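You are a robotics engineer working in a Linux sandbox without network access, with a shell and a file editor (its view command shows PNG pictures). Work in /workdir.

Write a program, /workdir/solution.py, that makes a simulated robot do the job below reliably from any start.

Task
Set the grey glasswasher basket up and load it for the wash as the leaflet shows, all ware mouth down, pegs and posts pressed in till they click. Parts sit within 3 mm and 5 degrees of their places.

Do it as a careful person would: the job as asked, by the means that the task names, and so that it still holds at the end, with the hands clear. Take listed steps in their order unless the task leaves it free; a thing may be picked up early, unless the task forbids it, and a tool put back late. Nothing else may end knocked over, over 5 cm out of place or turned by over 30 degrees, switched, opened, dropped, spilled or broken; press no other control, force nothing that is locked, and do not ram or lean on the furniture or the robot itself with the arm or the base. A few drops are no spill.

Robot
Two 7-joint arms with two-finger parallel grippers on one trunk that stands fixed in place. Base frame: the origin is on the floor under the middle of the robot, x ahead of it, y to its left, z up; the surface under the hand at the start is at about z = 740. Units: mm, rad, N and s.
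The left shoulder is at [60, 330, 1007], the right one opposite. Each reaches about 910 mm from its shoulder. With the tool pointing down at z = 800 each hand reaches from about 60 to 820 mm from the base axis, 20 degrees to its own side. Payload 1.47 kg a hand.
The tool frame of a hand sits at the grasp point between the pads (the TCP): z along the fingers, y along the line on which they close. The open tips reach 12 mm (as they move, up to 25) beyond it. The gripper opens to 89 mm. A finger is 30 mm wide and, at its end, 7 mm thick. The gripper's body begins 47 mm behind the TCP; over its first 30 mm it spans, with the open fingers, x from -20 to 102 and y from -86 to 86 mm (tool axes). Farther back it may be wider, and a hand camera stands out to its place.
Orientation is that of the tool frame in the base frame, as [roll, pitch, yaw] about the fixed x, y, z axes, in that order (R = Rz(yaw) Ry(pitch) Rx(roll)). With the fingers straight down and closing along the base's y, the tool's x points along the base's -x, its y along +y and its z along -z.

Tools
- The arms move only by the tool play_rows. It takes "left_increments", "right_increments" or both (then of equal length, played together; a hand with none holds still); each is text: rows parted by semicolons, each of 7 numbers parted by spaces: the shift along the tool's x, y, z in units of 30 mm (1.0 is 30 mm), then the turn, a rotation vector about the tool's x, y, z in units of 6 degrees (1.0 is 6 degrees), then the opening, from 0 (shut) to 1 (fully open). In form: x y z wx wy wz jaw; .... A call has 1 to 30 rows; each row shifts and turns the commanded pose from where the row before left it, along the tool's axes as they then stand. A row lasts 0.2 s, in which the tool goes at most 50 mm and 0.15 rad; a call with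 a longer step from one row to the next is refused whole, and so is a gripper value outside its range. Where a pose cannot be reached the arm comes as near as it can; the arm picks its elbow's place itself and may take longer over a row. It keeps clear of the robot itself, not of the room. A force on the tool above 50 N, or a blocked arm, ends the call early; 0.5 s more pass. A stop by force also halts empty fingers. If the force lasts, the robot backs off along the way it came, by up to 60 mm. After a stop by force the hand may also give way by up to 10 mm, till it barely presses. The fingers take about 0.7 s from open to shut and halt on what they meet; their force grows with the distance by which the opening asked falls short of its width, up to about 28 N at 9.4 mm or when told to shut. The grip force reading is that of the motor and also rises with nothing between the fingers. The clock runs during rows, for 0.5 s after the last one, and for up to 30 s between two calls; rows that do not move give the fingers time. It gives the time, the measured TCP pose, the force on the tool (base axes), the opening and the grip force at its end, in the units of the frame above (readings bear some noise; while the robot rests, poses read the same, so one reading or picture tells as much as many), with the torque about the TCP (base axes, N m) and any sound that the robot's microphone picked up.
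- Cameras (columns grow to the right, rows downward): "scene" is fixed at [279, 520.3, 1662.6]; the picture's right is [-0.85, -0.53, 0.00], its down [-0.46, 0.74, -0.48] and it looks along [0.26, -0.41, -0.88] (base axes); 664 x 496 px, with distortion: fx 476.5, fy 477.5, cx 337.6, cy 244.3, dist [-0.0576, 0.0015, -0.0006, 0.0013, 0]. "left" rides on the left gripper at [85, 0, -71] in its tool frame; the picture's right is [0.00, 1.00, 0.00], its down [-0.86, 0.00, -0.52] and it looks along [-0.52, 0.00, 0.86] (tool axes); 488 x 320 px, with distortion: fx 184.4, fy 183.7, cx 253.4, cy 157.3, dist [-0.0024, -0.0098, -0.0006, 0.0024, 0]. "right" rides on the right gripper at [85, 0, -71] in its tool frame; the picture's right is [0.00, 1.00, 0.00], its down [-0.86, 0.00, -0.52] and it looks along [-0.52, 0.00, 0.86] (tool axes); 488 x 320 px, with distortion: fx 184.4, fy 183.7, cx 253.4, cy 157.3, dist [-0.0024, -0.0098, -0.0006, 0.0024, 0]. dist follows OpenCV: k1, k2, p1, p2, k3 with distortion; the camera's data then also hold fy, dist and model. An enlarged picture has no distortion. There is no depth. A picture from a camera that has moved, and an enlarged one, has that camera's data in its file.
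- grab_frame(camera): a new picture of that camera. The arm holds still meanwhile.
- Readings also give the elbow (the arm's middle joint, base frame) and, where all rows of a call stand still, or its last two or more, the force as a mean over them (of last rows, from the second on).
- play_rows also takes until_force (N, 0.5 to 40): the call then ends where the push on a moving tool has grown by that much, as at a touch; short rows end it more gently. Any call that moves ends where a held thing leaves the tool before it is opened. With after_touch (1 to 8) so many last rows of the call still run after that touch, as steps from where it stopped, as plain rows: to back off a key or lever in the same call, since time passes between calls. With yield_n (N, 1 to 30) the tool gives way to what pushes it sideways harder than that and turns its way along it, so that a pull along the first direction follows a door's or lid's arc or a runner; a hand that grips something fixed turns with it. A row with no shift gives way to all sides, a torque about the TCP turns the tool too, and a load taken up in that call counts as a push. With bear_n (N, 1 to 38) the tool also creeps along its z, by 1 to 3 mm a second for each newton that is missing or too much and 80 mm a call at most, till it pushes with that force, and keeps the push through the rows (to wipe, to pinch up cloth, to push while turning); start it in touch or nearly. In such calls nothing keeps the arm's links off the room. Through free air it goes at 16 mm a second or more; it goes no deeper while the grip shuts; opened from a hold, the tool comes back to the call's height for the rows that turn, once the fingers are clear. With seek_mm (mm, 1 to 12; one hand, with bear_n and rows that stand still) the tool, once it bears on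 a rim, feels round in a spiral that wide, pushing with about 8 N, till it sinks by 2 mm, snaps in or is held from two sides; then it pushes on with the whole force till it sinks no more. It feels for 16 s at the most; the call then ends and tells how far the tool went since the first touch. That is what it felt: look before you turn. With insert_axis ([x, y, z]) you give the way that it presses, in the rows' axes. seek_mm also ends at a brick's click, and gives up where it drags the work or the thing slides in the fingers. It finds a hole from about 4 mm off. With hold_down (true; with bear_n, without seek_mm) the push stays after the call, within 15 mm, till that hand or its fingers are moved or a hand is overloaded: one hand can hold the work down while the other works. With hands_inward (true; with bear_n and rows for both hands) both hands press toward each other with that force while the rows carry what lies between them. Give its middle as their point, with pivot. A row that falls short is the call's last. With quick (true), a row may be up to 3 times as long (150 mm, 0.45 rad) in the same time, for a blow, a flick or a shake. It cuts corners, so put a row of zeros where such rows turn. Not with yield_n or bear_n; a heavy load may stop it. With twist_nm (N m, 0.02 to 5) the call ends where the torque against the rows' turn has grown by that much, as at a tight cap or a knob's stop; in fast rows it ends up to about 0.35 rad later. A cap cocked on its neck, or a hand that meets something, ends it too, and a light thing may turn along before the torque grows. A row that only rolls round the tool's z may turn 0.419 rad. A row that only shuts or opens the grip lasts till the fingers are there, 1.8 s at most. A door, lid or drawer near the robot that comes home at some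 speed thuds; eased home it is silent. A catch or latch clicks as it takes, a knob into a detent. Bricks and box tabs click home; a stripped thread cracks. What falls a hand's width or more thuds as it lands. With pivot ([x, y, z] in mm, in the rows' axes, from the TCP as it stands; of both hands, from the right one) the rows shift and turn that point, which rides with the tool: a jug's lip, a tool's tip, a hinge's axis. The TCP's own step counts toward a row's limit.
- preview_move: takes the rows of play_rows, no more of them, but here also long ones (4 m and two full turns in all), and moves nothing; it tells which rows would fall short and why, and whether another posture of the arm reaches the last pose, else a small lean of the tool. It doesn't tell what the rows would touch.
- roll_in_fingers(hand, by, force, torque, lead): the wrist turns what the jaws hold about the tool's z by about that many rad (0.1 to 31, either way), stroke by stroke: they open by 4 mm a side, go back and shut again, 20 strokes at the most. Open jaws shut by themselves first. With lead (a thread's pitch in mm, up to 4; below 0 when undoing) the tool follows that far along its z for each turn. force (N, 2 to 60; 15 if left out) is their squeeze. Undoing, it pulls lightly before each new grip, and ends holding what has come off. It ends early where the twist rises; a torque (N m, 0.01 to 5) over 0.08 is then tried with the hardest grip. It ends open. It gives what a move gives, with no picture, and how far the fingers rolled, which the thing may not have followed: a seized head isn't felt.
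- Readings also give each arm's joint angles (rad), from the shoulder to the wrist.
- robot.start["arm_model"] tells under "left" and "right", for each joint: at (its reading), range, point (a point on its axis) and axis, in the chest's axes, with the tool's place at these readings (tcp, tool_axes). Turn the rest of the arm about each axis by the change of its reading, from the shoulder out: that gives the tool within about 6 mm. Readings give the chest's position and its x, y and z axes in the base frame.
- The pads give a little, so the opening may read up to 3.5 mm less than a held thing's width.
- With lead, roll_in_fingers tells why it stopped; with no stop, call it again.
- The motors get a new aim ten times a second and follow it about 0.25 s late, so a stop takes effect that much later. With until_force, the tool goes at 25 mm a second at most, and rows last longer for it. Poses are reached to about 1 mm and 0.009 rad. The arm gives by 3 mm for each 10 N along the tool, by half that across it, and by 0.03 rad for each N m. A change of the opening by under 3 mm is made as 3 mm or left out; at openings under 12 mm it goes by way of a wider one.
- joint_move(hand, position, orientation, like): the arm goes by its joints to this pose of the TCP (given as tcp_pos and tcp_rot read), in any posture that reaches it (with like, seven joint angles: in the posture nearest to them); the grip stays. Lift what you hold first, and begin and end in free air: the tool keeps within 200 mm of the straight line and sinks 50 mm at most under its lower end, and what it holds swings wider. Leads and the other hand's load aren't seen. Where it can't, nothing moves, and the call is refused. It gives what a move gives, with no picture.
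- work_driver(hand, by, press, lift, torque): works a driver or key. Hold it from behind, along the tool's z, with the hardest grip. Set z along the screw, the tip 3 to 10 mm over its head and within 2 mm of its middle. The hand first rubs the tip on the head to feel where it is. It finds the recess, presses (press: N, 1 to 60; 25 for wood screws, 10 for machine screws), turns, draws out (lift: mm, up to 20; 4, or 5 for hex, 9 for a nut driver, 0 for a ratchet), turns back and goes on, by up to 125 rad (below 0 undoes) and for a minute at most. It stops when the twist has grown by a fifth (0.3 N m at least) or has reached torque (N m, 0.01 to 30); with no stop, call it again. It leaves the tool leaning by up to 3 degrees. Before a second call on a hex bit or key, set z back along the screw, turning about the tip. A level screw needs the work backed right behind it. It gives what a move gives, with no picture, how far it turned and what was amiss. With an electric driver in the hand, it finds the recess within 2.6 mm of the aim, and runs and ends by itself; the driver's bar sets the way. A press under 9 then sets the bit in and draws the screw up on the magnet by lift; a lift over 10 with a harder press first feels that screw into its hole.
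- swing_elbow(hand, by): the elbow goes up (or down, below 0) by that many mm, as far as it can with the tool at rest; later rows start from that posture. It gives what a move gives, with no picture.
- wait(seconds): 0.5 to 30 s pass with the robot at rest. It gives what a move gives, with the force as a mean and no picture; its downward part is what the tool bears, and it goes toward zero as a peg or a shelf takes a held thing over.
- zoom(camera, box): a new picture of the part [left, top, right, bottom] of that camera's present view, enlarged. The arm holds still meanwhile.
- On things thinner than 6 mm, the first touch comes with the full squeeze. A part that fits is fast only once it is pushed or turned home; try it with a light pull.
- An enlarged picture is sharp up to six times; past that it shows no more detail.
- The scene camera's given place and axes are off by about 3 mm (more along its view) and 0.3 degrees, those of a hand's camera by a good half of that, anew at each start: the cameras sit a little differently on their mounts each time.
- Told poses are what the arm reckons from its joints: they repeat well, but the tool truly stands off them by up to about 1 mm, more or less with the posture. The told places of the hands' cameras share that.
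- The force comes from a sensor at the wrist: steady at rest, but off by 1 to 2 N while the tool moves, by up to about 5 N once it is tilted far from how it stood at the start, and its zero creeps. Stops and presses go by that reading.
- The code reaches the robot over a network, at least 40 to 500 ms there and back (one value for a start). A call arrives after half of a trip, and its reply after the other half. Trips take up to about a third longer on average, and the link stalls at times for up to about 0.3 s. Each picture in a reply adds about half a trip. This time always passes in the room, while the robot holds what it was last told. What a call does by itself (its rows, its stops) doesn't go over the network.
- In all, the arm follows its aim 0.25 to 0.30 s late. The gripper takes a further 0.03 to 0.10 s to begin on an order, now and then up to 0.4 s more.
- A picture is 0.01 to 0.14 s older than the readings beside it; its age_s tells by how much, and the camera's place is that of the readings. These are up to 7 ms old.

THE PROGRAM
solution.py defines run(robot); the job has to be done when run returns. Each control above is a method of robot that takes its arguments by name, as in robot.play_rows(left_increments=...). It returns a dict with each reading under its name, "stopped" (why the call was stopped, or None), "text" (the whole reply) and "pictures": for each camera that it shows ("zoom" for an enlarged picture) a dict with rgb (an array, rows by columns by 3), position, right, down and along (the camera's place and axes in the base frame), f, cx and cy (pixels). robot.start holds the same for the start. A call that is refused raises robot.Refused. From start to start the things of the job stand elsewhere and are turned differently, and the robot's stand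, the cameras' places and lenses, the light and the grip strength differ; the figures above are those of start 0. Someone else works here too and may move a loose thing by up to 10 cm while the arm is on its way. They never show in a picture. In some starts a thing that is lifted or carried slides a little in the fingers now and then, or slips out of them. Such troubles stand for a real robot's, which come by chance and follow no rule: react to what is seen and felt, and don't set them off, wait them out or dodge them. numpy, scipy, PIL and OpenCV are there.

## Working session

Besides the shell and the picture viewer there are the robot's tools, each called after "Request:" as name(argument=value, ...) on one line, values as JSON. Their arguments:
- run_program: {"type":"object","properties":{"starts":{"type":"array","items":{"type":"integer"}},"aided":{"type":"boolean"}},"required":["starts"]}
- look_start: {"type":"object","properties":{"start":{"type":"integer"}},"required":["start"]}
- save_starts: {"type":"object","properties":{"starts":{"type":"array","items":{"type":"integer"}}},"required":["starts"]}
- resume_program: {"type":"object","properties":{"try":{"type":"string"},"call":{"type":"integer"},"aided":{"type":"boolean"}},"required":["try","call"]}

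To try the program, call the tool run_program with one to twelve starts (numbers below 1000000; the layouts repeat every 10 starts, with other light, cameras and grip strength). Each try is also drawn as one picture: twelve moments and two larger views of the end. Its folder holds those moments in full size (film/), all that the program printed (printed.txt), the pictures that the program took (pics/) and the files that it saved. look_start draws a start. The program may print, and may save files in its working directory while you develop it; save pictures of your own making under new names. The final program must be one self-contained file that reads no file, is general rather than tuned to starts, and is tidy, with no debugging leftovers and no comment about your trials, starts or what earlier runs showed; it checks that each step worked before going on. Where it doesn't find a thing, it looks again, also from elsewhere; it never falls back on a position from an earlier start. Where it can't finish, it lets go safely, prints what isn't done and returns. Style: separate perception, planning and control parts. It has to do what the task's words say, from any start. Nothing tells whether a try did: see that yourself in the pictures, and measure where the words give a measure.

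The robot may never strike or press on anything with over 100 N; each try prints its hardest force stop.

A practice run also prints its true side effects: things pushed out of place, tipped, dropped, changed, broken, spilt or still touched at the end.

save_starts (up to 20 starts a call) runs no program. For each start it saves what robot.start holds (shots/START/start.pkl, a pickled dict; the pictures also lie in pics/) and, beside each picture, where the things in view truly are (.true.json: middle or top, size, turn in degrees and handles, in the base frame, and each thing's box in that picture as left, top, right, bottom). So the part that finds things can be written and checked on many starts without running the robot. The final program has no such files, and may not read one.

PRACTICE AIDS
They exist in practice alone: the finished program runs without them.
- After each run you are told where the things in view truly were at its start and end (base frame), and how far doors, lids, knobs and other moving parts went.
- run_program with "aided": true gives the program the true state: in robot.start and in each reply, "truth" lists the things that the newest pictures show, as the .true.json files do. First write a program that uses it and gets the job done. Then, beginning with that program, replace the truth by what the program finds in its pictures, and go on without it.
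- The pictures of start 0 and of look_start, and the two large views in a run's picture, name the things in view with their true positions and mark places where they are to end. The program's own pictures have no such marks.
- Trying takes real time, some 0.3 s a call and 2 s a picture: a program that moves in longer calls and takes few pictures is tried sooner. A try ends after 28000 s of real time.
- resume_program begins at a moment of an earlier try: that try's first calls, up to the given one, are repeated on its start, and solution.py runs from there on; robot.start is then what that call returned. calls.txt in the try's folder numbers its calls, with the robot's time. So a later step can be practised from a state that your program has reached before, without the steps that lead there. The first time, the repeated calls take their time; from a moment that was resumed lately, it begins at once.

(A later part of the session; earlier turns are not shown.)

```bash
cd /workdir && sed -n 1,330p src/50_planning.py
```

```text
# =============================================================================
# Planning: the scene, grasps, views and routes
# =============================================================================

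MOST_LEEWAY = 2.9       # just under the task's 3 mm


@dataclass(eq=False)
class Place:
    """Where the leaflet wants a thing."""
    name: str
    kind: Kind
    pose: np.ndarray        # in the basket's frame
    entry: float            # how far over its seat the thing is free of the basket
    thing: Thing = None     # what has been put there, in the basket's frame
    clicked: bool = False
    tries: int = 0
    leeway: float = 2.0     # how far off the thing may seem and still be left as it is

    @property
    def error(self):
        """By what distance and angle the thing is off."""
        target = Thing(self.kind, nearest_twin(Thing(self.kind, self.pose), self.thing.pose))
        return float(np.linalg.norm(target.middle - self.thing.middle)), pose_gap(target.pose, self.thing.pose)[1]

    @property
    def done(self):
        if self.clicked or self.thing is None or self.thing.score < GLIMPSED:
            return self.clicked
        distance, angle = self.error
        if self.kind.stem:
            return distance < 1.5 and self.tries > 1
        return distance < self.leeway and angle < 4 * DEG


def leaflet_places():
    """The places in the order of the leaflet's steps."""
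    places = [Place(f"{name} long divider", LONG_DIVIDER, make_pose((x, 0, 4), turn(Z * np.pi / 2)), 42)
              for name, x in (("far", 35), ("near", -35))]
    places += [Place(f"{name} cross divider", CROSS_DIVIDER, make_pose((0, y, 4)), 46)
               for name, y in (("left", 37), ("right", -37))]
    places += [Place(kind.name, kind, make_pose((x, y, 0)), 12) for kind, (x, y) in zip(PEGS, PEG_SOCKETS)]
    places += [Place(f"{name} {kind.name}", kind, make_pose((x, y, -BASKET_DEPTH)), 46)
               for kind, x in zip(WARE, (70, 0, -70)) for name, y in (("right", -74), ("middle", 0), ("left", 74))]
    places += [Place(f"{name} post", POST, make_pose((x, y, 0)), 14)
               for name, (x, y) in zip(("far left", "far right", "near left", "near right"), POST_SOCKETS)]
    return places


class Scene:
    """What is known of the table and the things on it."""

    def __init__(self):
        self.basket = None
        self.holder = None
        self.fixtures = []      # solids of the leaflet and other bystanders
        self.loose = []
        self.places = leaflet_places()
        self.vacated = []       # things as they stood before they were picked up
        self.misses = []        # spots where a look or a grasp came to nothing
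        self.failed_tools = []  # tool poses at which a step went wrong

    @property
    def table(self):
        return self.basket.pose[2, 3] - BASKET_HEIGHT if self.basket else TABLE_GUESS

    @property
    def placed(self):
        return [place.thing.at(self.basket.pose) for place in self.places if place.thing]

    @property
    def inside(self):
        """The space in and over the basket."""
        return Solid.box((-114, 114), (-120, 120), (-BASKET_HEIGHT, 60)).at(self.basket.pose)

    @property
    def skyline(self):
        """The height of the basket with its load."""
        return max(solid.top for solid in solids_of([self.basket] + self.placed))

    def floor_under(self, point):
        on_holder = self.holder and self.holder.solids[0].distance(np.array([*point[:2], self.table + 3])) < 0
        return self.table + HOLDER_HEIGHT * bool(on_holder)

    def admits(self, thing):
        """Whether a round thing could truly be there, and not in the table, the basket or its load."""
        radii = spine(thing.kind)[1]
        gaps = clearance(core(thing), solids_of([self.basket] + self.placed)) - radii
        return gaps.min() > -5.5 and (core(thing)[:, 2] - radii).min() > self.table - 8

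    def seat(self, place):
        return self.basket.pose @ place.pose

    def missing(self, kind):
        return sum(place.kind is kind and not place.thing for place in self.places)

    def next_place(self, kind):
        return next((place for place in self.places if place.kind is kind and not place.thing), None)

    def place_under(self, thing):
        """The empty place into which the thing may have fallen."""
        place = self.next_place(thing.kind)
        return place if place and np.linalg.norm((self.seat(place) - thing.pose)[:2, 3]) < 12 else None

    def forget(self, things):
        self.loose = [thing for thing in self.loose if thing not in things]

    def misses_at(self, point):
        return sum(np.linalg.norm(spot - point) < 25 for spot in self.misses)

    def promise(self, thing):
        """How well worth while it is to go for this thing."""
        return thing.score - 0.3 * self.misses_at(thing.middle)

    def risk(self, tool):
        """The extra cost of a tool pose that is like those at which a step went wrong."""
        near = [other for other in self.failed_tools if np.linalg.norm((other - tool)[:3, 3]) < 8]
        return 2 * sum(pose_gap(other, tool)[1] < 0.4 for other in near)

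    def variant(self, without=(), finished=False):
        """The scene as it would be without some loose things, or with all places filled."""
        scene = copy.copy(self)
        scene.forget(without)
        if finished:
            scene.places = [replace(place, thing=Thing(place.kind, place.pose)) for place in self.places]
        return scene

    def span(self, xs, ys):
        """Ranges of x and y, given relative to the basket."""
        return np.add(xs, self.basket.pose[0, 3]), np.add(ys, self.basket.pose[1, 3])

    def solids(self, without=None):
        """Everything that a hand may run into, or that may hide something."""
        if self.basket is None:
            return []
        things = [self.basket] + [self.holder] * (self.holder is not None)
        things += [thing for thing in self.loose if thing.score > SURE]
        things += [place.thing.at(self.basket.pose) for place in self.places if place.thing and place is not without]
        top = Solid.box((0, 1500), (-1500, 1500), (self.table - 60, self.table - FLOOR_GIVE))
        return [top] + self.fixtures + [solid for thing in things if thing is not without for solid in thing.solids]


def cheapest(options, extra_cost):
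    """The least total cost among (cost, option) pairs, and its option; extra costs are never negative."""
    best = (np.inf, None)
    for cost, option in sorted(options, key=lambda pair: pair[0]):
        if cost >= best[0]:
            break
        cost += extra_cost(option)
        if cost < best[0]:
            best = (cost, option)
    return best


def shortfall(value, wanted, least):
    """No cost at the wanted value, a cost of one at the least that will do, and no way below it."""
    return np.inf if value < least else max(0.0, (wanted - value) / (wanted - least))


# --- Room for the hand -------------------------------------------------------

@lru_cache(maxsize=None)
def finger_points(opening):
    return np.vstack([solid.skin(4.5) for solid in finger_solids(opening)])


@lru_cache(maxsize=None)
def body_points(opening):
    return np.vstack([solid.skin(16) for solid in body_solids(opening) + [CAMERA_SOLID]])


def least_gap(points, solids, enough):
    """The least distance of the points from the solids, as far as it is less than enough."""
    middle, radius = bounding_ball(points)
    for solid in near_line(solids, middle, middle, radius + enough):
        enough = min(enough, solid.distance(points).min())
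    return enough


def room(tool, opening, solids, enough=20.0, margin=5.0):
    """The gap that the hand leaves; its body counts as thicker than it is by the margin."""
    opening = round(opening)
    gap = least_gap(carry(tool, finger_points(opening)), solids, enough)
    return gap if gap < 0 else least_gap(carry(tool, body_points(opening)), solids, gap + margin) - margin


def link_room(chain, joints, solids, enough):
    """The gap that the arm leaves between its shoulder and its wrist."""
    return least_gap(chain.link_points(joints), solids, enough + Chain.LINK_RADIUS) - Chain.LINK_RADIUS


def backed(tool, distance):
    return shifted(tool, -distance * tool[:3, 2])


def reach_cost(chain, tool, other_arm=()):
    """What it costs the arm to hold the tool so, beside the solids of the other arm."""
    cost = 0.6 * shortfall(chain.slack(tool), 15, 0)
    joints = chain.posture(tool) if np.isfinite(cost) else None
    if joints is None:
        return np.inf
    if other_arm:
        cost += shortfall(link_room(chain, joints, other_arm, 45), 45, 12)
    return cost + 0.04 * joints[6] ** 2 + 0.05 * joints[4] ** 2 + max(0.0, 0.6 - joints[5])


def lean_cost(tool):
    """Prefers a hand that points down and closes level."""
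    return 1.5 * np.arccos(np.clip(-tool[2, 2], -1, 1)) ** 2 + 6 * tool[2, 1] ** 2


# --- Grasps ------------------------------------------------------------------

@dataclass(eq=False)
class Grasp:
    tool: np.ndarray        # the tool's pose in the thing's frame
    width: float
    cost: float
    play: float = 12.0      # by how much the jaws open wider
    rough: bool = False     # whether the thing turns as the jaws close

    @property
    def opening(self):
        return min(self.width + self.play, FULL_OPENING)

    def spun(self, angle):
        return replace(self, tool=make_pose(axes=turn(Z * angle)) @ self.tool)


def top_grasps(kind):
    """Grasps from above, as fit for putting the thing in its place."""
    if kind.profile is None:
        half = kind.solids[0].half[0]
        return [Grasp(make_pose((along, 0, -depth), turn(X * lean * DEG) @ pointing_down(0, pitch * DEG))
                      @ make_pose((0, 0, -tip_reach(3))), 3.0,
                      (along / 70) ** 2 + (pitch / 30) ** 2 + abs(lean) / 2 + (20 - depth) / 20, 16.0)
                for along in np.linspace(20 - half, half - 20, 7) for pitch in (0, -12, 12, -24, 24)
                for lean, depth in ((0, 20), (-3, 15), (3, 15), (-6, 12), (6, 12), (-10, 10), (10, 10))]
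    grasps = []
    for cover, cost in {22: ((17, 0), (13, 0.4)), 56: ((28, 0), (20, 0.4))}.get(kind.height, ((24, 0), (17, 0.5))):
        width = 2 * kind.radius_at(kind.height - cover)
        for pitch in np.array([0, -12, 12, -24, 24, -36, 36]) * DEG:
            tool = make_pose(Z * (kind.height - cover), pointing_down(0, pitch))
            tool = tool @ make_pose((-8 * np.sin(pitch), 0, -tip_reach(width)))
            grasps += [Grasp(tool, width, cost + 2 * pitch ** 2 + extra, play) for play, extra in ((12, 0), (7, 0.5))]
    return grasps


def side_grasps(kind):
    """Grasps across a round thing that lies on its side, near its foot where that may be."""
    grasps = []
    for pitch, sense in itertools.product(np.arange(-60, 61, 15) * DEG, (1, -1)):
        axes = np.column_stack([sense * Z, sense * Y, -X]) @ turn(Y * pitch)
        for on_stem in ([False, True] if kind.stem and abs(pitch) < 20 * DEG else [False]):
            width = 2 * (kind.stem[1] if on_stem else kind.radius)
            pad = lattice(np.linspace(-14.5, 14.5, 30), [0], tip_reach(width) - np.arange(37)) @ axes.T
            for depth in {3.5, kind.radius * 0.55, min(kind.radius - 3, 14)}:
                offset = -depth - pad[:, 0].min()
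                touching = pad[np.abs(pad[:, 0] + offset) < 0.8, 2]
                foot = -kind.stem[0] + 1.5 if on_stem else 0
                if on_stem:
                    shifts = [-3.5 - pad[np.abs(pad[:, 0] + offset) < kind.radius, 2].max()]
                else:
                    shifts = np.r_[7, np.arange(14, kind.height + 15, 8)] - touching.max()
                for shift in shifts:
                    ends = np.clip([touching.min() + shift, touching.max() + shift], foot, kind.height - 4)
                    cost = 0.8 * shortfall(np.ptp(ends), min(kind.height / 3, 16), 5.5) + max(0, 6 - depth) / 5
                    cost += (0.02 * max(0, abs(ends.mean() - 0.4 * kind.height) - 12)) ** 2 + 0.15 * (sense < 0)
                    if np.isfinite(cost):
                        across = width if on_stem else 2 * kind.radius_at(ends[0])
                        grasps += [Grasp(make_pose((offset, 0, shift), axes), across, cost + extra, play)
                                   for play, extra in ((13, 0), (6, 0.5))]
    return grasps


def end_grasps(kind):
    """Grasps of a peg or post by its two ends, which leave the hand free to lean."""
    if not kind.stem:
        return []
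    width = kind.height + kind.stem[0]
    return [Grasp(make_pose(Z * (kind.height - width / 2), np.column_stack([-sense * Y, sense * Z, -X]))
                  @ make_pose((aside, 0, 4.5 - tip_reach(width))), width, 0.8 + extra, play)
            for aside in (0, -10, 10) for sense in (1, -1) for play, extra in ((12, 0), (6, 0.5))]


def edge_grasps(alongs):
    """Grasps of a divider by its two long edges, at these distances from its middle."""
    level, grasps = make_pose(-Z * DIVIDER_HEIGHT / 2, np.column_stack([X, -Z, Y])), []
    for along, depth, roll, spin in lattice(alongs, (9, 4, 1.5, -0.7), (0, -14, 14, -28, 28), (0, np.pi)):
        width = DIVIDER_HEIGHT * np.cos(roll * DEG) + 3 * abs(np.sin(roll * DEG))
        sink = depth + DIVIDER_HEIGHT / 2 * abs(np.sin(roll * DEG)) - tip_reach(width)
        tool = level @ make_pose(X * along, turn(X * roll * DEG) @ turn(Z * spin)) @ make_pose(Z * sink)
        cost = (along / 50) ** 2 + (9 - depth) / 10 + (roll / 18) ** 2
        grasps += [Grasp(tool, width, cost + extra, play) for play, extra in ((12, 0), (6, 0.5))]
    return grasps


def rough_grasps(thing):
    """Grasps askew of a peg or post that lies; they serve only to move it out of a tight spot."""
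    kind, grasps = thing.kind, []
    pad = lattice(np.linspace(-14.5, 14.5, 30), [0], tip_reach(2 * kind.radius) - np.arange(37))
    for yaw, pitch in lattice(np.arange(0, 360, 15), np.arange(-54, 55, 6)) * DEG:
        level, lean = make_pose(thing.middle, pointing_down(yaw)), turn(Y * pitch)
        between_jaws, leaning = carry(inverse(level) @ thing.pose, np.vstack(kind.pieces))[:, 1], pad @ lean.T
        width, middle = np.ptp(between_jaws), (between_jaws.min() + between_jaws.max()) / 2
        sink = kind.radius - 2 - leaning[:, 2].max()
        touching = leaning[np.abs(leaning[:, 2] + sink) < 0.8, 0]
        askew = np.sin(2 * angle_between(thing.axis, level[:3, 1])) ** 2
        for share, play in lattice((0.5, 0.25, 0.75), (10, 4)):
            tool = level @ make_pose((-touching.min() - share * np.ptp(touching), middle, sink), lean)
            grasps.append(Grasp(inverse(thing.pose) @ tool, width, askew + abs(2 * share - 1) + 2 / play, play, True))
    return grasps


def spins(kind, step=15):
    """The turns about its own z that leave a thing looking the same."""
    return np.arange(0, 360, 180 if kind.profile is None else step) * DEG


def nearest_twin(thing, pose):
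    """Of the poses in which the thing looks the same, the one that is turned most like the given pose."""
    twins = [thing.pose @ make_pose(axes=turn(Z * spin)) for spin in spins(thing.kind)]
    twin = max(twins, key=lambda twin: np.trace(twin[:3, :3].T @ pose[:3, :3]))
    return twin if thing.kind.profile is None else twin @ make_pose(axes=turn(Z * swing_and_roll(twin, pose)[1]))


def grasp_cost(chain, tool, grasp, solids, way_in):
    """What it costs to bring the open hand in along the given way, and to close it."""
    gap = least_gap(carry(tool, finger_points(round(grasp.opening))), solids, 4)
    for pose, opening in [(tool, grasp.width)] + [(shifted(tool, share * way_in), grasp.opening)
```

```bash
cd /workdir && sed -n 330,625p src/50_planning.py
```

```text
    for pose, opening in [(tool, grasp.width)] + [(shifted(tool, share * way_in), grasp.opening)
                                                  for share in (0, 0.2, 0.5, 1)]:
        if gap < 0.8:
            return np.inf
        gap = room(pose, opening, solids, gap, 1.5 if grasp.rough else 5)
    if gap < 0.8 or chain.slack(shifted(tool, way_in)) < -8:
        return np.inf
    return 1.5 * shortfall(gap, 4, 0.8) + reach_cost(chain, tool)


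def plan_place(chain, scene, place, grasp):
    """The cost and the tool pose for seating a thing that is held so."""
    seat, solids = scene.seat(place), scene.solids(place)
    tools = [seat @ grasp.spun(spin).tool for spin in spins(place.kind)]
    options = [(0.6 * shortfall(chain.slack(tool), 15, 0) + 0.1 * (1 - tool[0, 0]), tool) for tool in tools]
    return cheapest([(cost, tool) for cost, tool in options if tool[2, 2] < -0.6],
                    lambda tool: scene.risk(tool) + grasp_cost(chain, tool, grasp, solids, Z * (place.entry + 10)))


def placing_grasps(chain, scene, place):
    """The grasps from above with which this arm can seat the thing, with that cost added."""
    grasps = []
    for grasp in sorted(top_grasps(place.kind), key=lambda grasp: grasp.cost):
        if place.kind.profile is not None and grasps and grasp.cost > min(other.cost for other in grasps) + 0.9:
            break
        grasp.cost += plan_place(chain, scene, place, grasp)[0]
        if np.isfinite(grasp.cost):
            grasps.append(grasp)
    return grasps


def takeovers(held, grasps, kind):
    """The (cost, grasp) pairs with which the other hand finds room beside the hand that holds a thing."""
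    giver = [solid.at(held.tool) for solid in finger_solids(held.width)] + hand_solids(held.tool, held.opening)
    crosswise = yaw_of(held.tool @ make_pose(axes=turn(Z * np.pi / 2))) * (kind not in DIVIDERS)
    pairs = []
    for grasp in grasps:
        for spun in (grasp.spun(spin) for spin in spins(kind, 30) + crosswise):
            gap = least_gap(carry(spun.tool, finger_points(round(spun.width))), giver, 4)
            if gap > 1:
                apart = least_gap(carry(spun.tool, body_points(round(spun.opening))), giver, 30)
                pairs.append((spun.cost + shortfall(gap, 4, 1) + shortfall(apart, 30, 12), spun))
    return [(cost, grasp) for cost, grasp in pairs if np.isfinite(cost)]


HANDOVER_COST = 1.5
DETOUR_COST = 5.0
ROUGH_COST = 8.0


def plan_pick(chain, other_chain, scene, thing, place):
    """The cost and the grasp for picking a thing up on its way to its place.

    A thing that stands is taken from above and goes straight there. One that
    lies is taken across and handed over. Where that can't be done, it is taken
    in any way, to be laid down at a better spot.
    """
    kind, scene = thing.kind, scene.variant([thing])
    solids = scene.solids()
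    direct = placing_grasps(chain, scene, place) if thing.axis[2] > 0.3 else []
    if kind in DIVIDERS:
        indirect = [] if thing.upright else edge_grasps((0, -25, 25, -60, 60))
    else:
        indirect = side_grasps(kind) + end_grasps(kind)
    onward = placing_grasps(other_chain, scene, place) if indirect else []
    options = []
    for grasp in direct + indirect:
        for spun in (grasp.spun(spin) for spin in spins(kind, 10)):
            tool = thing.pose @ spun.tool
            if tool[2, 2] < -0.45 and chain.slack(tool) > 0:
                cost = spun.cost + lean_cost(tool) + 0.1 * (1 - tool[0, 0]) + HANDOVER_COST * (grasp not in direct)
                options.append((cost, (spun, grasp)))
    known = {}

    def extra_cost(option):
        spun, grasp = option
        tool = thing.pose @ spun.tool
        cost = scene.risk(tool) + grasp_cost(chain, tool, spun, solids, -APPROACH * tool[:3, 2])
        if np.isfinite(cost) and grasp not in direct:
            if grasp not in known:
                known[grasp] = min([cost for cost, _ in takeovers(grasp, onward, kind)] + [DETOUR_COST])
            cost += known[grasp]
        return cost

    cost, option = cheapest(options, extra_cost)
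    plans = [(cost, option and option[0])]
    if cost > ROUGH_COST and kind.stem and abs(thing.axis[2]) < 0.35:
        plans.append(plan_tight_pick(chain, scene, thing, rough_grasps(thing)))
    if cost > ROUGH_COST and kind in DIVIDERS and not thing.upright:
        plans.append(plan_tight_pick(chain, scene, thing, edge_grasps(np.arange(-80, 81, 2.5))))
    return min(plans, key=lambda plan: plan[0])


def plan_tight_pick(chain, scene, thing, grasps):
    """The cost and the best of these grasps for getting a thing out of a tight spot, whatever comes after."""
    solids, tools = scene.solids(), {grasp: thing.pose @ grasp.tool for grasp in grasps}
    options = [(ROUGH_COST + grasp.cost + lean_cost(tool), grasp)
               for grasp, tool in tools.items() if tool[2, 2] < -0.45 and chain.slack(tool) > 0]
    return cheapest(options, lambda grasp: scene.risk(tools[grasp])
                    + grasp_cost(chain, tools[grasp], grasp, solids, -APPROACH * tools[grasp][:3, 2]))


def plan_handover(giver, taker, scene, place, held):
    """The thing's pose for passing it between the hands, and the taker's grasp; None if there is no way.

    The best spot is on the parts' side of the basket, well in from the table's edge.
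    """
    pairs = sorted(takeovers(held, placing_grasps(taker, scene, place), place.kind), key=lambda pair: pair[0])[:24]
    solids = scene.solids()
    towards = np.sign(taker.shoulder[1])
    best_spot = scene.basket.pose[:3, 3] + (20, -220, -BASKET_HEIGHT)
    options = []
    for x, y, height in lattice((0, -75, -150), (0, 100, 220, 340), (150, 210)):
        for lean, heading in lattice((30, 50, 70), (60, 90, 120, 150)) * DEG:
            axis = turn(Z * towards * heading) @ turn(Y * lean) @ Z
            level = make_pose(best_spot + (x, y, height), axes_along(axis, Z))
            for spin in spins(place.kind, 30) - np.arctan2(*-held.tool[1::-1, 2]):
                pose = level @ make_pose(axes=turn(Z * spin))
                if (pose @ held.tool)[2, 2] < -0.3:
                    cost = height / 300 - x / 250 + y / 400 + abs(heading - 100 * DEG) / 3
                    cost += 0.3 * (lean_cost(pose @ held.tool) + 1.5 * lean ** 2)
                    options += [(cost + more, (pose, grasp)) for more, grasp in pairs]
    known = {}

    def hand_cost(chain, tool, opening, other_arm=()):
        cost = shortfall(room(tool, opening, solids, 40), 40, 20)
        return cost + reach_cost(chain, tool, other_arm) if np.isfinite(cost) else cost

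    def giving(pose):
        tool = pose @ held.tool
        cost = hand_cost(giver, tool, held.opening)
        return cost, giver.link_solids(giver.posture(tool)) if np.isfinite(cost) else None

    def extra_cost(option):
        pose, grasp = option
        if id(pose) not in known:
            known[id(pose)] = giving(pose)
        cost, links = known[id(pose)]
        tool = pose @ grasp.tool
        if links is None or room(backed(tool, APPROACH / 2), grasp.opening, links, 30) < 30:
            return np.inf
        cost += hand_cost(taker, tool, grasp.opening, links + hand_solids(pose @ held.tool, held.opening))
        return cost + scene.risk(tool)

    return cheapest(options, extra_cost)[1]


def resting_poses(scene, load):
    """The (cost, pose) pairs for leaving a held thing where one like it stood, or on a free spot as it hangs."""
    kind = load.kind
    pairs = [(0.0, thing.pose @ make_pose(axes=turn(Z * spin))) for thing in scene.vacated for spin in spins(kind, 30)
             if not kind.stem and (thing.kind is kind or thing.kind in WARE and kind in WARE)]
    if kind in DIVIDERS:
        return pairs
    spots = list(carry(scene.basket.pose, lattice((-170, -140), np.arange(-90, 91, 45), [-BASKET_HEIGHT])))
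    if scene.holder:
        spots += list(carry(scene.holder.pose, lattice(np.arange(25, 126, 25), (-25, 0, 25), [0])))
    level = unit(load.axis * (1, 1, 0)) if abs(load.axis[2]) < 0.7 else Z * np.sign(load.axis[2])
    axes = turn(unit(np.cross(load.axis, level)) * angle_between(load.axis, level)) @ load.pose[:3, :3]
    for spot in spots:
        solids = [solid for solid in scene.solids() if solid.top > spot[2] + 3]
        for yaw in np.arange(0, 360, 30) * DEG:
            pose = make_pose(spot, turn(Z * yaw) @ axes)
            points = carry(pose, np.vstack(kind.pieces))
            pose = shifted(pose, spot - (*points[:, :2].mean(0), points[:, 2].min()))
            cost = shortfall(least_gap(Thing(kind, pose).skin(6), solids, 30), 30, 8)
            pairs.append((cost + (spot[2] < scene.table + 2) + 0.2 * abs(pose[1, 2]), pose))
    return pairs


def plan_lay_down(chain, scene, load, held):
    """The tool pose for laying a thing down as it is held, within easy reach."""
    solids, things = scene.solids(), solids_of(thing for thing in scene.loose if proven(thing))
    options = [(cost + 0.1 * lean_cost(pose @ held.tool), pose @ held.tool) for cost, pose in resting_poses(scene, load)
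               if least_gap(Thing(load.kind, pose).skin(12), things, 2) > 1]
    return cheapest(options, lambda tool: scene.risk(tool)
                    + grasp_cost(chain, shifted(tool, 1.5 * Z), held, solids, 60 * Z))[1]


# --- Views and routes --------------------------------------------------------

SIGHT_LINE = unit([-0.42, 0, 0.9])     # in the tool frame, from the camera out over the fingertips


def plan_view(chain, tool, opening, solids, other_arm, points, distance, direction_cost, screens, barred):
    """A tool pose from which its camera sees the points, given the cost of each line of sight.

    The screens may hide the points; poses like the barred ones are left out.
    """
    target = points.mean(0)
    sight_axes = axes_along(SIGHT_LINE)
    options = []
    for direction in -spread_directions(range(0, 76, 15), 20 * DEG):
        seen = np.ones(len(points), bool)
        for solid in screens:
            seen &= ~solid.hides(target - distance * direction, points)
        cost = direction_cost(direction) + 3 * (1 - seen.mean())
        for yaw in np.arange(0, 360, 30) * DEG:
            axes = axes_along(direction, turn(Z * yaw) @ X) @ sight_axes.T
            turning = np.linalg.norm(rotvec_of(tool[:3, :3].T @ axes))
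            for farther in (1, 1.25, 1.6):
                pose = make_pose(target - farther * distance * direction - axes @ CAMERA_PLACE, axes)
                if chain.slack(pose) > 0 and pose[2, 2] < -0.1:
                    options.append((cost + 0.1 * lean_cost(pose) + 0.1 * turning + 2 * (farther - 1), pose))

    def extra_cost(pose):
        if any(way < 90 and angle < 0.7 for way, angle in (pose_gap(pose, other) for other in barred)):
            return np.inf
        cost = shortfall(room(pose, opening, solids + other_arm, 45), 45, 25)
        return cost + reach_cost(chain, pose, other_arm) if np.isfinite(cost) else cost

    return cheapest(options, extra_cost)[1]


def side_view(load, tool):
    """The cost of each line of sight for watching a held thing: low, and across that of the hand's own camera."""
    if load.kind.profile is None:
        return lambda direction: 3 * (0.7 - min(abs(direction @ tool[:3, 1]), 0.7)) + 0.5 * (direction[2] + 0.5) ** 2
    return lambda direction: 3 * (0.65 - min(abs(direction @ tool[:3, 1]), 0.65)) ** 2 + 3 * (direction[2] + 0.4) ** 2


def within_reach(chain, tool):
    """The pose, drawn towards the shoulder if the arm would fall short of it."""
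    inward = unit((chain.shoulder - tool[:3, 3]) * (1, 1, 0))
    return shifted(tool, inward * 1.1 * max(0.0, -4 - chain.slack(tool)))


class Router:
    """Finds a way for one arm, with what it holds, clear of the things and of the other arm."""

    AMPLE = np.array([15.0, 35.0, 15.0])    # hand to things, hand to the other arm, links to the other arm
    BARE = np.array([2.0, 8.0, 2.0])
    DODGES = ((0, 0), (90, 0), (0, 120), (180, 0), (0, 260), (120, 150))    # back, and to the arm's own side

    def __init__(self, chain, joints, opening, held, solids, other_arm):
        self.chain, self.joints, self.opening = chain, joints, opening
        self.solids, self.other_arm = solids, other_arm
        self.cargo = held.skin(8) if held else finger_points(round(opening))
        self.extent = np.vstack([self.cargo, body_points(round(opening))])
        self.least_height = CARRYING_HEIGHT if held else SAFE_HEIGHT

    def gaps(self, tool, joints):
        hand = [least_gap(carry(tool, self.cargo), solids, room(tool, self.opening, solids, enough))
                for solids, enough in zip((self.solids, self.other_arm), self.AMPLE)]
        return np.array(hand + [link_room(self.chain, joints, self.other_arm, self.AMPLE[2])])

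    def lifted(self, tool, height):
        return shifted(tool, Z * max(0.0, height - carry(tool, self.extent)[:, 2].min()))

    def dodged(self, tool, back, aside):
        side = np.sign(self.chain.shoulder[1])
        aside = np.clip(REST[1] - side * tool[1, 3], 0, aside)
        return shifted(tool, side * aside * Y - back * tool[:3, 2] * (1, 1, 0))

    def route(self, start, goal, extra_roll, height, dodge):
        first, last = self.dodged(start, *dodge), self.dodged(goal, *dodge)
        corners = [start, first, self.lifted(first, height), self.lifted(last, height), last, goal]
        poses = []
        for leg, (a, b) in enumerate(zip(corners, corners[1:])):
            if leg == 2:
                poses += [self.lifted(pose, height) for pose in blend(a, b, 0.14, 38, extra_roll, eased=True)]
            elif pose_gap(a, b)[0] > 1:
                poses += blend(a, b, 0.14, 30, eased=True)
        return [within_reach(self.chain, pose) for pose in poses[:-1]] + [goal]

    def lack(self, poses, wanted):
        """By how much the way falls short of the wanted gaps; endless if it can't be gone."""
        lack, floor = 0.0, np.minimum(wanted, self.BARE)
        for pose, joints in zip(poses, self.chain.track(self.joints, poses)):
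            gaps = self.gaps(pose, joints)
            if (gaps < floor).any() or joints[3] > max(Chain.MOST_FOLDED, self.joints[3]):
                return np.inf
            lack = max(lack, *(wanted - gaps))
        return lack

    def plan(self, start, goal, table):
        """Tool poses, one to a row, that lead up, across and down to the goal; None if there is no way."""
        wanted = self.gaps(start, self.joints)
        wanted[:2] = np.minimum(wanted, self.gaps(goal, self.joints))[:2]
        extra_roll = self.chain.winding(self.joints, start, goal)
        distance, angle = pose_gap(start, goal)
        heights = [-np.inf] if distance + 60 * (angle + abs(extra_roll)) < 130 else []
        heights += [table + self.least_height + 35 * k for k in range(5)]
        best = (np.inf, None)
        for dodge, height in itertools.product(self.DODGES, heights):
            poses = self.route(start, goal, extra_roll, height, dodge)
            best = min(best, (self.lack(poses, wanted - (2, 2, 4)), poses), key=lambda pair: pair[0])
            if best[0] == 0:
                break
        return best[1]
```

```bash
cd /workdir && cat src/60_control.py; cat src/20_things.py
```

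```text
# =============================================================================
# Control: the arms
# =============================================================================

EMPTY_GRIP = 0.4
LONGEST_LEAD = 34.0     # an arm whose aim is farther ahead of it counts as blocked


class Trouble(Exception):
    """A step did not work out; the job looks again and retries."""


class Blocked(Trouble):
    """An arm could not go where it was sent."""


class Lost(Trouble):
    """A thing is not to be found anywhere on the table."""


class Astray(Trouble):
    """A thing is not where it was last known to be."""

    def __init__(self, message, thing):
        super().__init__(f"the {thing.kind.name} {message}")
        self.thing = thing


class Slipped(Astray):
    """A thing has left the fingers."""


def told_pose(readings, side):
    return make_pose(readings[f"{side}_tcp_pos"], Rotation.from_euler("xyz", readings[f"{side}_tcp_rot"]).as_matrix())


class Arm:
    """One arm with its gripper and camera."""

    def __init__(self, rig, side):
        self.rig, self.side = rig, side
        self.chain = Chain(rig.robot.start, side)
        self.rest = make_pose(REST * (1, np.sign(self.chain.shoulder[1]), 1), pointing_down(0))
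        self.aim = self.pose            # the commanded pose, which rows add to
        self.jaw = FULL_OPENING         # the commanded opening
        self.held = None                # what it holds, in the tool frame; with no score if that is unsure
        self.gains = white_balance([rig.robot.start["pictures"][side]])
        self.mount_errors = []

    def reading(self, name):
        return np.array(self.rig.readings[f"{self.side}_{name}"], float)

    @property
    def pose(self):
        return told_pose(self.rig.readings, self.side)

    @property
    def joints(self):
        return self.reading("joint angles")

    @property
    def parked(self):
        return pose_gap(self.pose, self.rest)[0] < 8

    @property
    def opening(self):
        return float(self.reading("gripper_width"))

    @property
    def mount_error(self):
        return np.median(self.mount_errors, 0) if self.mount_errors else np.zeros(3)

    @property
    def load(self):
        """The held thing where it is now."""
        return self.held.at(self.pose)

    @property
    def grasp(self):
        return Grasp(inverse(self.held.pose), self.opening + 1.5, 0.0, rough=not self.held.score)

    @property
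    def solids(self):
        return self.chain.link_solids(self.joints) + hand_solids(self.pose, self.opening)

    def solids_at(self, tool):
        """Links and hand as they would stand at a tool pose near the present one."""
        joints, _ = self.chain.approach(self.joints, tool, 6)
        return self.chain.link_solids(joints) + hand_solids(tool, self.opening)

    def rows(self, poses):
        """The rows from the commanded pose through the poses, as the argument of a call."""
        rows = []
        for last, pose in zip([self.aim] + poses, poses):
            step = inverse(last) @ pose
            numbers = [*step[:3, 3] / 30, *rotvec_of(step[:3, :3]) / (6 * DEG), self.jaw / FULL_OPENING]
            rows.append(" ".join(f"{number:.5f}" for number in numbers))
        return {f"{self.side}_increments": ";".join(rows)}

    def would_meet_itself(self, poses):
        """Whether the robot, by its own reckoning, would be in its own way."""
        sampled = poses[::-int(np.ceil(len(poses) / 30))][::-1]
        return "would meet" in self.rig.call("preview_move", **self.rows(sampled))["text"]

    def play(self, poses, **options):
        """Run through the poses, one to a row; tells whether the way was gone to its end."""
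        for first in range(0, len(poses), 30):
            batch = poses[first:first + 30]
            stopped = self.rig.call("play_rows", **self.rows(batch), **options)["stopped"]
            self.aim = batch[-1]
            if stopped:
                self.aim = self.pose
            self.check_grip(stopped or "")
            if stopped:
                return False
        return True

    def check_grip(self, stopped=""):
        if self.held and (self.opening < EMPTY_GRIP or "left the tool" in stopped):
            load, self.held = self.load, None
            raise Slipped("has slipped from the fingers", load)

    def follow(self, poses):
        """Go through poses in free air."""
        finished = self.play(poses)
        distance, angle = pose_gap(self.pose, poses[-1])
        if distance > 2 or angle > 0.02:
            self.aim = self.pose
        if not finished or distance > 8 or angle > 0.06:
            raise Blocked(f"the {self.side} hand did not get there")

    def move(self, goal, step=15.0):
        self.follow(blend(self.aim, goal, 0.08, step, eased=True))

    def settle(self, goal):
        """Go to a pose, and take up what the arm stops short by."""
        self.move(goal)
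        for _ in range(2):
            pose = self.pose
            distance, angle = pose_gap(pose, goal)
            if distance < 0.6 and angle < 0.006:
                return
            self.play([make_pose(self.aim[:3, 3] + 0.7 * (goal - pose)[:3, 3],
                                 turn(0.7 * rotvec_of(goal[:3, :3] @ pose[:3, :3].T)) @ self.aim[:3, :3])])

    def feel(self, way, force, step=2.0):
        """Creep along a way till the push has grown by so much, twice at one spot; tells how far the tool got."""
        start, origin, gone = self.aim, self.pose[:3, 3], -np.inf
        for _ in range(4):
            finished = self.play(blend(self.aim, shifted(start, way), 1, step), until_force=force)
            before, gone = gone, float((self.pose[:3, 3] - origin) @ unit(way))
            if not finished:
                self.aim = shifted(start, (self.pose - start)[:3, 3] @ unit(way) * unit(way))
            if finished or gone < before + 2 or gone > np.linalg.norm(way) - 2:
                break
        return gone

    def press(self, depth, most):
        """Push straight down, harder step by step, till something clicks or has sunk by the depth.

        The aim leads the tool by what the arm gives, so the push has no sideways
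        part that would drag the basket. Returns how far the tool sank.
        """
        clicks, zero, top = self.rig.clicks, self.reading("force"), self.pose[2, 3]
        start, full = self.aim, 0
        for _ in range(12):
            force = self.reading("force") - zero
            full += force[2] > most - 2.5
            if self.rig.clicks > clicks or top - self.pose[2, 3] > depth or full >= 2:
                break
            shift, spin = self.chain.give(self.joints, force - Z * min(force[2] + 12, most + 1))
            share = np.clip((LONGEST_LEAD - pose_gap(self.aim, self.pose)[0]) / np.linalg.norm(shift), 0, 1)
            full += share < 0.1
            goal = make_pose(self.aim[:3, 3] + share * shift, turn(share * spin) @ self.aim[:3, :3])
            if not self.play(blend(self.aim, goal, 1, 3) + [goal]):
                break
        sunk = top - self.pose[2, 3]
        self.play(blend(self.aim, shifted(start, -Z * (sunk - 0.5)), 1, 8))
        return sunk

    def set_jaw(self, opening):
        opening = float(np.clip(opening, 0, FULL_OPENING))
        if abs(opening - self.jaw) > 0.5:
            self.jaw = opening
            self.play([self.aim])

    def change_posture(self, goal):
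        """Go by the joints to a pose in free air, into the elbow-up posture."""
        self.rig.call("joint_move", hand=self.side, position=goal[:3, 3].tolist(),
                      orientation=Rotation.from_matrix(goal[:3, :3]).as_euler("xyz").tolist(),
                      like=self.chain.posture(goal).tolist())
        self.aim = self.pose

    def look(self, points=None, margin=10.0):
        """A view from the hand's camera: enlarged on the points, or else whole."""
        if points is None:
            picture = self.rig.call("grab_frame", camera=self.side)["pictures"][self.side]
        else:
            picture = self.rig.call("zoom", camera=self.side, box=self.frame_on(points, margin))["pictures"]["zoom"]
        blockers = hand_solids(self.pose, self.opening)[:-1] + self.rig.other(self).solids
        return View(picture, self.gains, self.mount_error, blockers)

    def frame_on(self, points, margin):
        """The box in the hand camera's picture that holds the points."""
        start = self.rig.robot.start
        view = View(start["pictures"][self.side], mount_error=self.mount_error)
        points = carry(told_pose(start, self.side) @ inverse(self.pose), np.atleast_2d(points))
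        pixels, pad = view.project(points), (margin / view.pixel_size(points))[:, None]
        low, high = np.clip((pixels - pad).min(0), 0, view.size), np.clip((pixels + pad).max(0), 0, view.size)
        size = view.size * np.clip(((high - low) / view.size).max(), 1 / 6, 0.98)
        corner = np.clip((low + high - size) / 2, 0, view.size - size)
        return [round(float(value), 1) for value in (*corner, *(corner + size))]

    def calibrate(self):
        """Measure the camera's place once more against the open fingers."""
        if len(self.mount_errors) < 5 and self.opening > FULL_OPENING - 0.5:
            error = measure_mount(self.look(carry(self.pose, lattice((-16, 16), (-55, 55), (-10, 12))), 4), self.pose)
            if error is not None:
                self.mount_errors.append(self.mount_error + error)


class Rig:
    """The robot: its two arms and its newest readings."""

    def __init__(self, robot):
        self.robot = robot
        self.readings = dict(robot.start)
        self.clicks = 0
        self.left, self.right = Arm(self, "left"), Arm(self, "right")
        self.arms = (self.right, self.left)

    def call(self, control, **arguments):
        try:
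            reply = getattr(self.robot, control)(**arguments)
        except self.robot.Refused as refusal:
            for arm in self.arms:
                arm.aim = arm.pose
            raise Blocked(f"{control} was refused: {refusal}") from refusal
        self.readings.update(reply)
        heard = reply["text"].partition("heard:")[2]
        self.clicks += "snap" in heard or "click" in heard
        return reply

    def other(self, arm):
        return self.right if arm is self.left else self.left


# =============================================================================
# The things of the job and the gripper
# =============================================================================

@dataclass(eq=False)
class Kind:
    """The shape of a thing in its own frame, whose z points up once it is in place."""
    name: str
    colour: str
    solids: list
    pieces: list = field(default_factory=list)  # convex corner sets that make the silhouette
    marks: tuple = None                         # points on flat edges, and their outward directions
    profile: np.ndarray = None                  # z and radius of a round body, from the foot up
    stem: tuple = None                          # length and radius of the spigot under it
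    slots: np.ndarray = None                    # points in the slots of a divider

    @property
    def radius(self):
        return self.profile[:, 1].max()

    @property
    def height(self):
        return self.profile[-1, 0]

    def radius_at(self, z):
        return np.interp(z, *self.profile.T)


@dataclass(eq=False)
class Thing:
    kind: Kind
    pose: np.ndarray
    score: float = 0.0

    @property
    def axis(self):
        return self.pose[:3, 2]

    @property
    def upright(self):
        return self.axis[2] > 0.995

    @property
    def middle(self):
        return carry(self.pose, self.kind.solids[0].pose[:3, 3])

    @property
    def solids(self):
        return [solid.at(self.pose) for solid in self.kind.solids]

    @property
    def corners(self):
        return np.vstack([solid.corners() for solid in self.solids])

    def skin(self, spacing):
        return np.vstack([solid.skin(spacing) for solid in self.solids])

    def at(self, frame):
        return Thing(self.kind, frame @ self.pose, self.score)


def solids_of(things):
    return [solid for thing in things for solid in thing.solids]


def revolved(profile):
    return np.vstack([circle(radius, 40, z) for z, radius in profile])


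def spigot_part(name, colour, profile, length, radius):
    """A peg or post; its origin is the middle of the shoulder."""
    stem = [(-length, radius - 1.5), (1.5 - length, radius), (0, radius)]
    solids = [Solid.rod(0, 0, (0, profile[-1][0]), profile[0][1]), Solid.rod(0, 0, (-length, 0), radius)]
    return Kind(name, colour, solids, [revolved(profile), revolved(stem)],
                profile=np.array(profile, float), stem=(length, radius))


def ware(name, colour, height):
    """A tumbler, mouth down; its origin is the middle of the mouth."""
    profile = [(0, 29), (height - 5, 23.4), (height, 21.6)]
    levels = np.linspace(0, height, 4)
    solids = [Solid.rod(0, 0, levels[[k, k + 1]], np.interp(levels[k], *np.transpose(profile))) for k in (1, 0, 2)]
    return Kind(name, colour, solids, [revolved(profile)], profile=np.array(profile, float))


def divider(name, colour, length, slot_x, slot_z):
    """A divider along its x; its origin is the middle of the upper edge."""
    plate = Solid.box((-length / 2, length / 2), (-1.5, 1.5), (-DIVIDER_HEIGHT, 0))
    slots = lattice((-slot_x, slot_x), [0], slot_z + np.array([-5, 0, 5]))
    return Kind(name, colour, [plate], [plate.corners()], slots=slots)


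def ring_marks(x, y, z, radius, outward=1):
    directions = circle(1, 32)
    return directions * radius + (x, y, z), directions * outward


def line_marks(start, end, outward, spacing=4.0):
    count = int(np.linalg.norm(np.subtract(end, start)) / spacing)
    return np.linspace(start, end, count), np.tile(np.array(outward, float), (count, 1))


def joined(marks):
    return tuple(np.vstack(column) for column in zip(*marks))


TABLE_GUESS = 740.0
SAFE_HEIGHT = 135.0     # over the table: clear of all that stands on it but the leaflet
CARRYING_HEIGHT = 104.0
TRAY_HEIGHT = 4.0
DIVIDER_HEIGHT = 46.0
BASKET_HEIGHT = 50.0
BASKET_DEPTH = 42.0
POST_SOCKETS = [(115.0, 121.0), (115.0, -121.0), (-115.0, 121.0), (-115.0, -121.0)]
PEG_SOCKETS = [(70.0, 123.6), (0.0, 123.6), (-70.0, 123.6)]


def basket_kind():
    """The basket; its origin is the middle of the rim, the peg sockets lie towards +y."""
    depth = (-BASKET_HEIGHT, 0)
    solids = [Solid.box((-110, 110), (-116, 116), (-BASKET_HEIGHT, -BASKET_DEPTH))]
    marks = []
    for side in (-1, 1):
        solids += [Solid.box((side * 105, side * 110), (-116, 116), depth),
                   Solid.box((-110, 110), (side * 111, side * 116), depth)]
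        for offset, outward in ((0, -side), (5.1, side)):
            x, y = side * (105 + offset), side * (111 + offset)
            marks += [line_marks((x, -102, 0), (x, 102, 0), outward * X),
                      line_marks((-96, y, 0), (96, y, 0), outward * Y)]
    for sockets, outer, bore, chamfer in ((POST_SOCKETS, 11.9, 6.2, 2.0), (PEG_SOCKETS, 8.3, 4.2, 1.5)):
        for x, y in sockets:
            solids.append(Solid.rod(x, y, depth, outer))
            marks += [ring_marks(x, y, 0, outer), ring_marks(x, y, -chamfer, bore, -1)]
    return Kind("basket", "light", solids, marks=joined(marks))


FLOOR_GIVE = 1.5        # fingertips may come this much nearer to a floor than to anything else
HOLDER_HEIGHT = 8.0
HOLDER_POST_CUPS = [(-57.3, y) for y in (-87.0, -29.0, 29.0, 87.0)]
HOLDER_PEG_CUPS = [(-115.5, y) for y in (-58.0, 0.0, 58.0)]


def holder_kind():
    """The board the parts come on; its origin lies on the plate under the nearest divider."""
    solids = [Solid.box((-145, 175), (-119, 119), (-HOLDER_HEIGHT, -FLOOR_GIVE))]
    solids += [Solid.box((x - 6, x + 6), (y - 8, y + 8), (0, 13)) for x in (0, 50, 100, 150) for y in (-79, 79)]
    marks = []
    for cups, outer, bore, top in ((HOLDER_POST_CUPS, 10.8, 6.8, 15.5), (HOLDER_PEG_CUPS, 7.9, 4.8, 12.5)):
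        for x, y in cups:
            solids.append(Solid.rod(x, y, (0, top), outer))
            marks += [ring_marks(x, y, top, outer), ring_marks(x, y, top - 1, bore, -1)]
    return Kind("holder", "light", solids, marks=joined(marks))


BASKET = basket_kind()
HOLDER = holder_kind()
LONG_DIVIDER = divider("long divider", "blue", 221, 37, -10)
CROSS_DIVIDER = divider("cross divider", "yellow", 209, 35, -36)
DIVIDERS = [LONG_DIVIDER, CROSS_DIVIDER]
PEGS = [spigot_part(f"{colour} peg", colour, [(0, 9), (17.5, 9), (22, 5.5)], 12, 3.85)
        for colour in ("red", "green", "orange")]
POST = spigot_part("post", "dark", [(0, 11), (51, 11), (56, 7.7)], 14, 5.85)
WARE = [ware("red beaker", "red", 76), ware("green glass", "green", 80), ware("amber glass", "orange", 74)]

LEAFLET_LEAN = 18 * DEG
CANISTER_HEIGHT = 108.0

PAD_HALF_WIDTH = 16.0
FULL_OPENING = 88.9
APPROACH = 55.0
REST = np.array([520.0, 470.0, 980.0])      # where the left hand waits; the right one waits opposite
CAMERA_PLACE = np.array([85.0, 0.0, -71.0])
CAMERA_AXIS = np.array([-0.518, 0.0, 0.855])


def tip_reach(opening):
    """How far the fingertips stand beyond the TCP; they swing on links 55 mm long."""
    return np.sqrt(55.0 ** 2 - (opening / 2 - 9) ** 2) - 29.9


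def finger_solids(opening):
    """Pad, rib and knuckle of both fingers, in the tool frame."""
    tip, face = tip_reach(opening), opening / 2
    sizes = ((PAD_HALF_WIDTH, 6.5, 42, 0), (8.5, 13, 42, 6), (14.5, 17, 54, 40))
    return [Solid.box((-half, half), (side * face, side * (face + thick)), (tip - back, tip - front))
            for half, thick, back, front in sizes for side in (-1, 1)]


def body_solids(opening):
    """Finger links, housing, camera and wrist, in the tool frame."""
    tip, face = tip_reach(opening), opening / 2
    links = [Solid.box((-14.5, 14.5), (side * (face + 8), side * (face + reach)), (tip - back, tip - front))
             for reach, back, front in ((30, 66, 48), (42, 100, 58)) for side in (-1, 1)]
    return links + [Solid.box((-32, 32), (-54, 54), (-150, -47)), Solid.box((-58, -30), (-22, 22), (-122, -82)),
                    Solid.box((30, 88), (-8, 8), (-130, -102)), Solid.box((-45, 45), (-45, 45), (-290, -150))]


CAMERA_SOLID = Solid.box((72, 109), (-16, 16), (-102, -65))


def hand_solids(tool, opening):
    """The whole hand at a tool pose; its camera comes last."""
    return [solid.at(tool) for solid in finger_solids(opening) + body_solids(opening) + [CAMERA_SOLID]]


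def open_fingers_kind():
    """The outline of the open fingers as their own camera sees it, laid into the planes of the pads."""
    edges = (((-10, 10.35), (12, 10.35), (0, 1)), ((-14.5, 6), (-14.5, -20), (-1, 0)),
             ((25.15, -4), (25.15, -15), (1, 0)), ((19.2, 5.4), (23.5, 0.4), (0.76, 0.65)))
    marks = [line_marks((*start, side * FULL_OPENING / 2), (*end, side * FULL_OPENING / 2), (*outward, 0), 0.7)
             for start, end, outward in edges for side in (-1, 1)]
    return Kind("fingers", "dark", [Solid.box((-1, 1), (-1, 1), (-1, 1))], marks=joined(marks))


OPEN_FINGERS = Thing(open_fingers_kind(), make_pose(axes=turn(X * np.pi / 2)))
```

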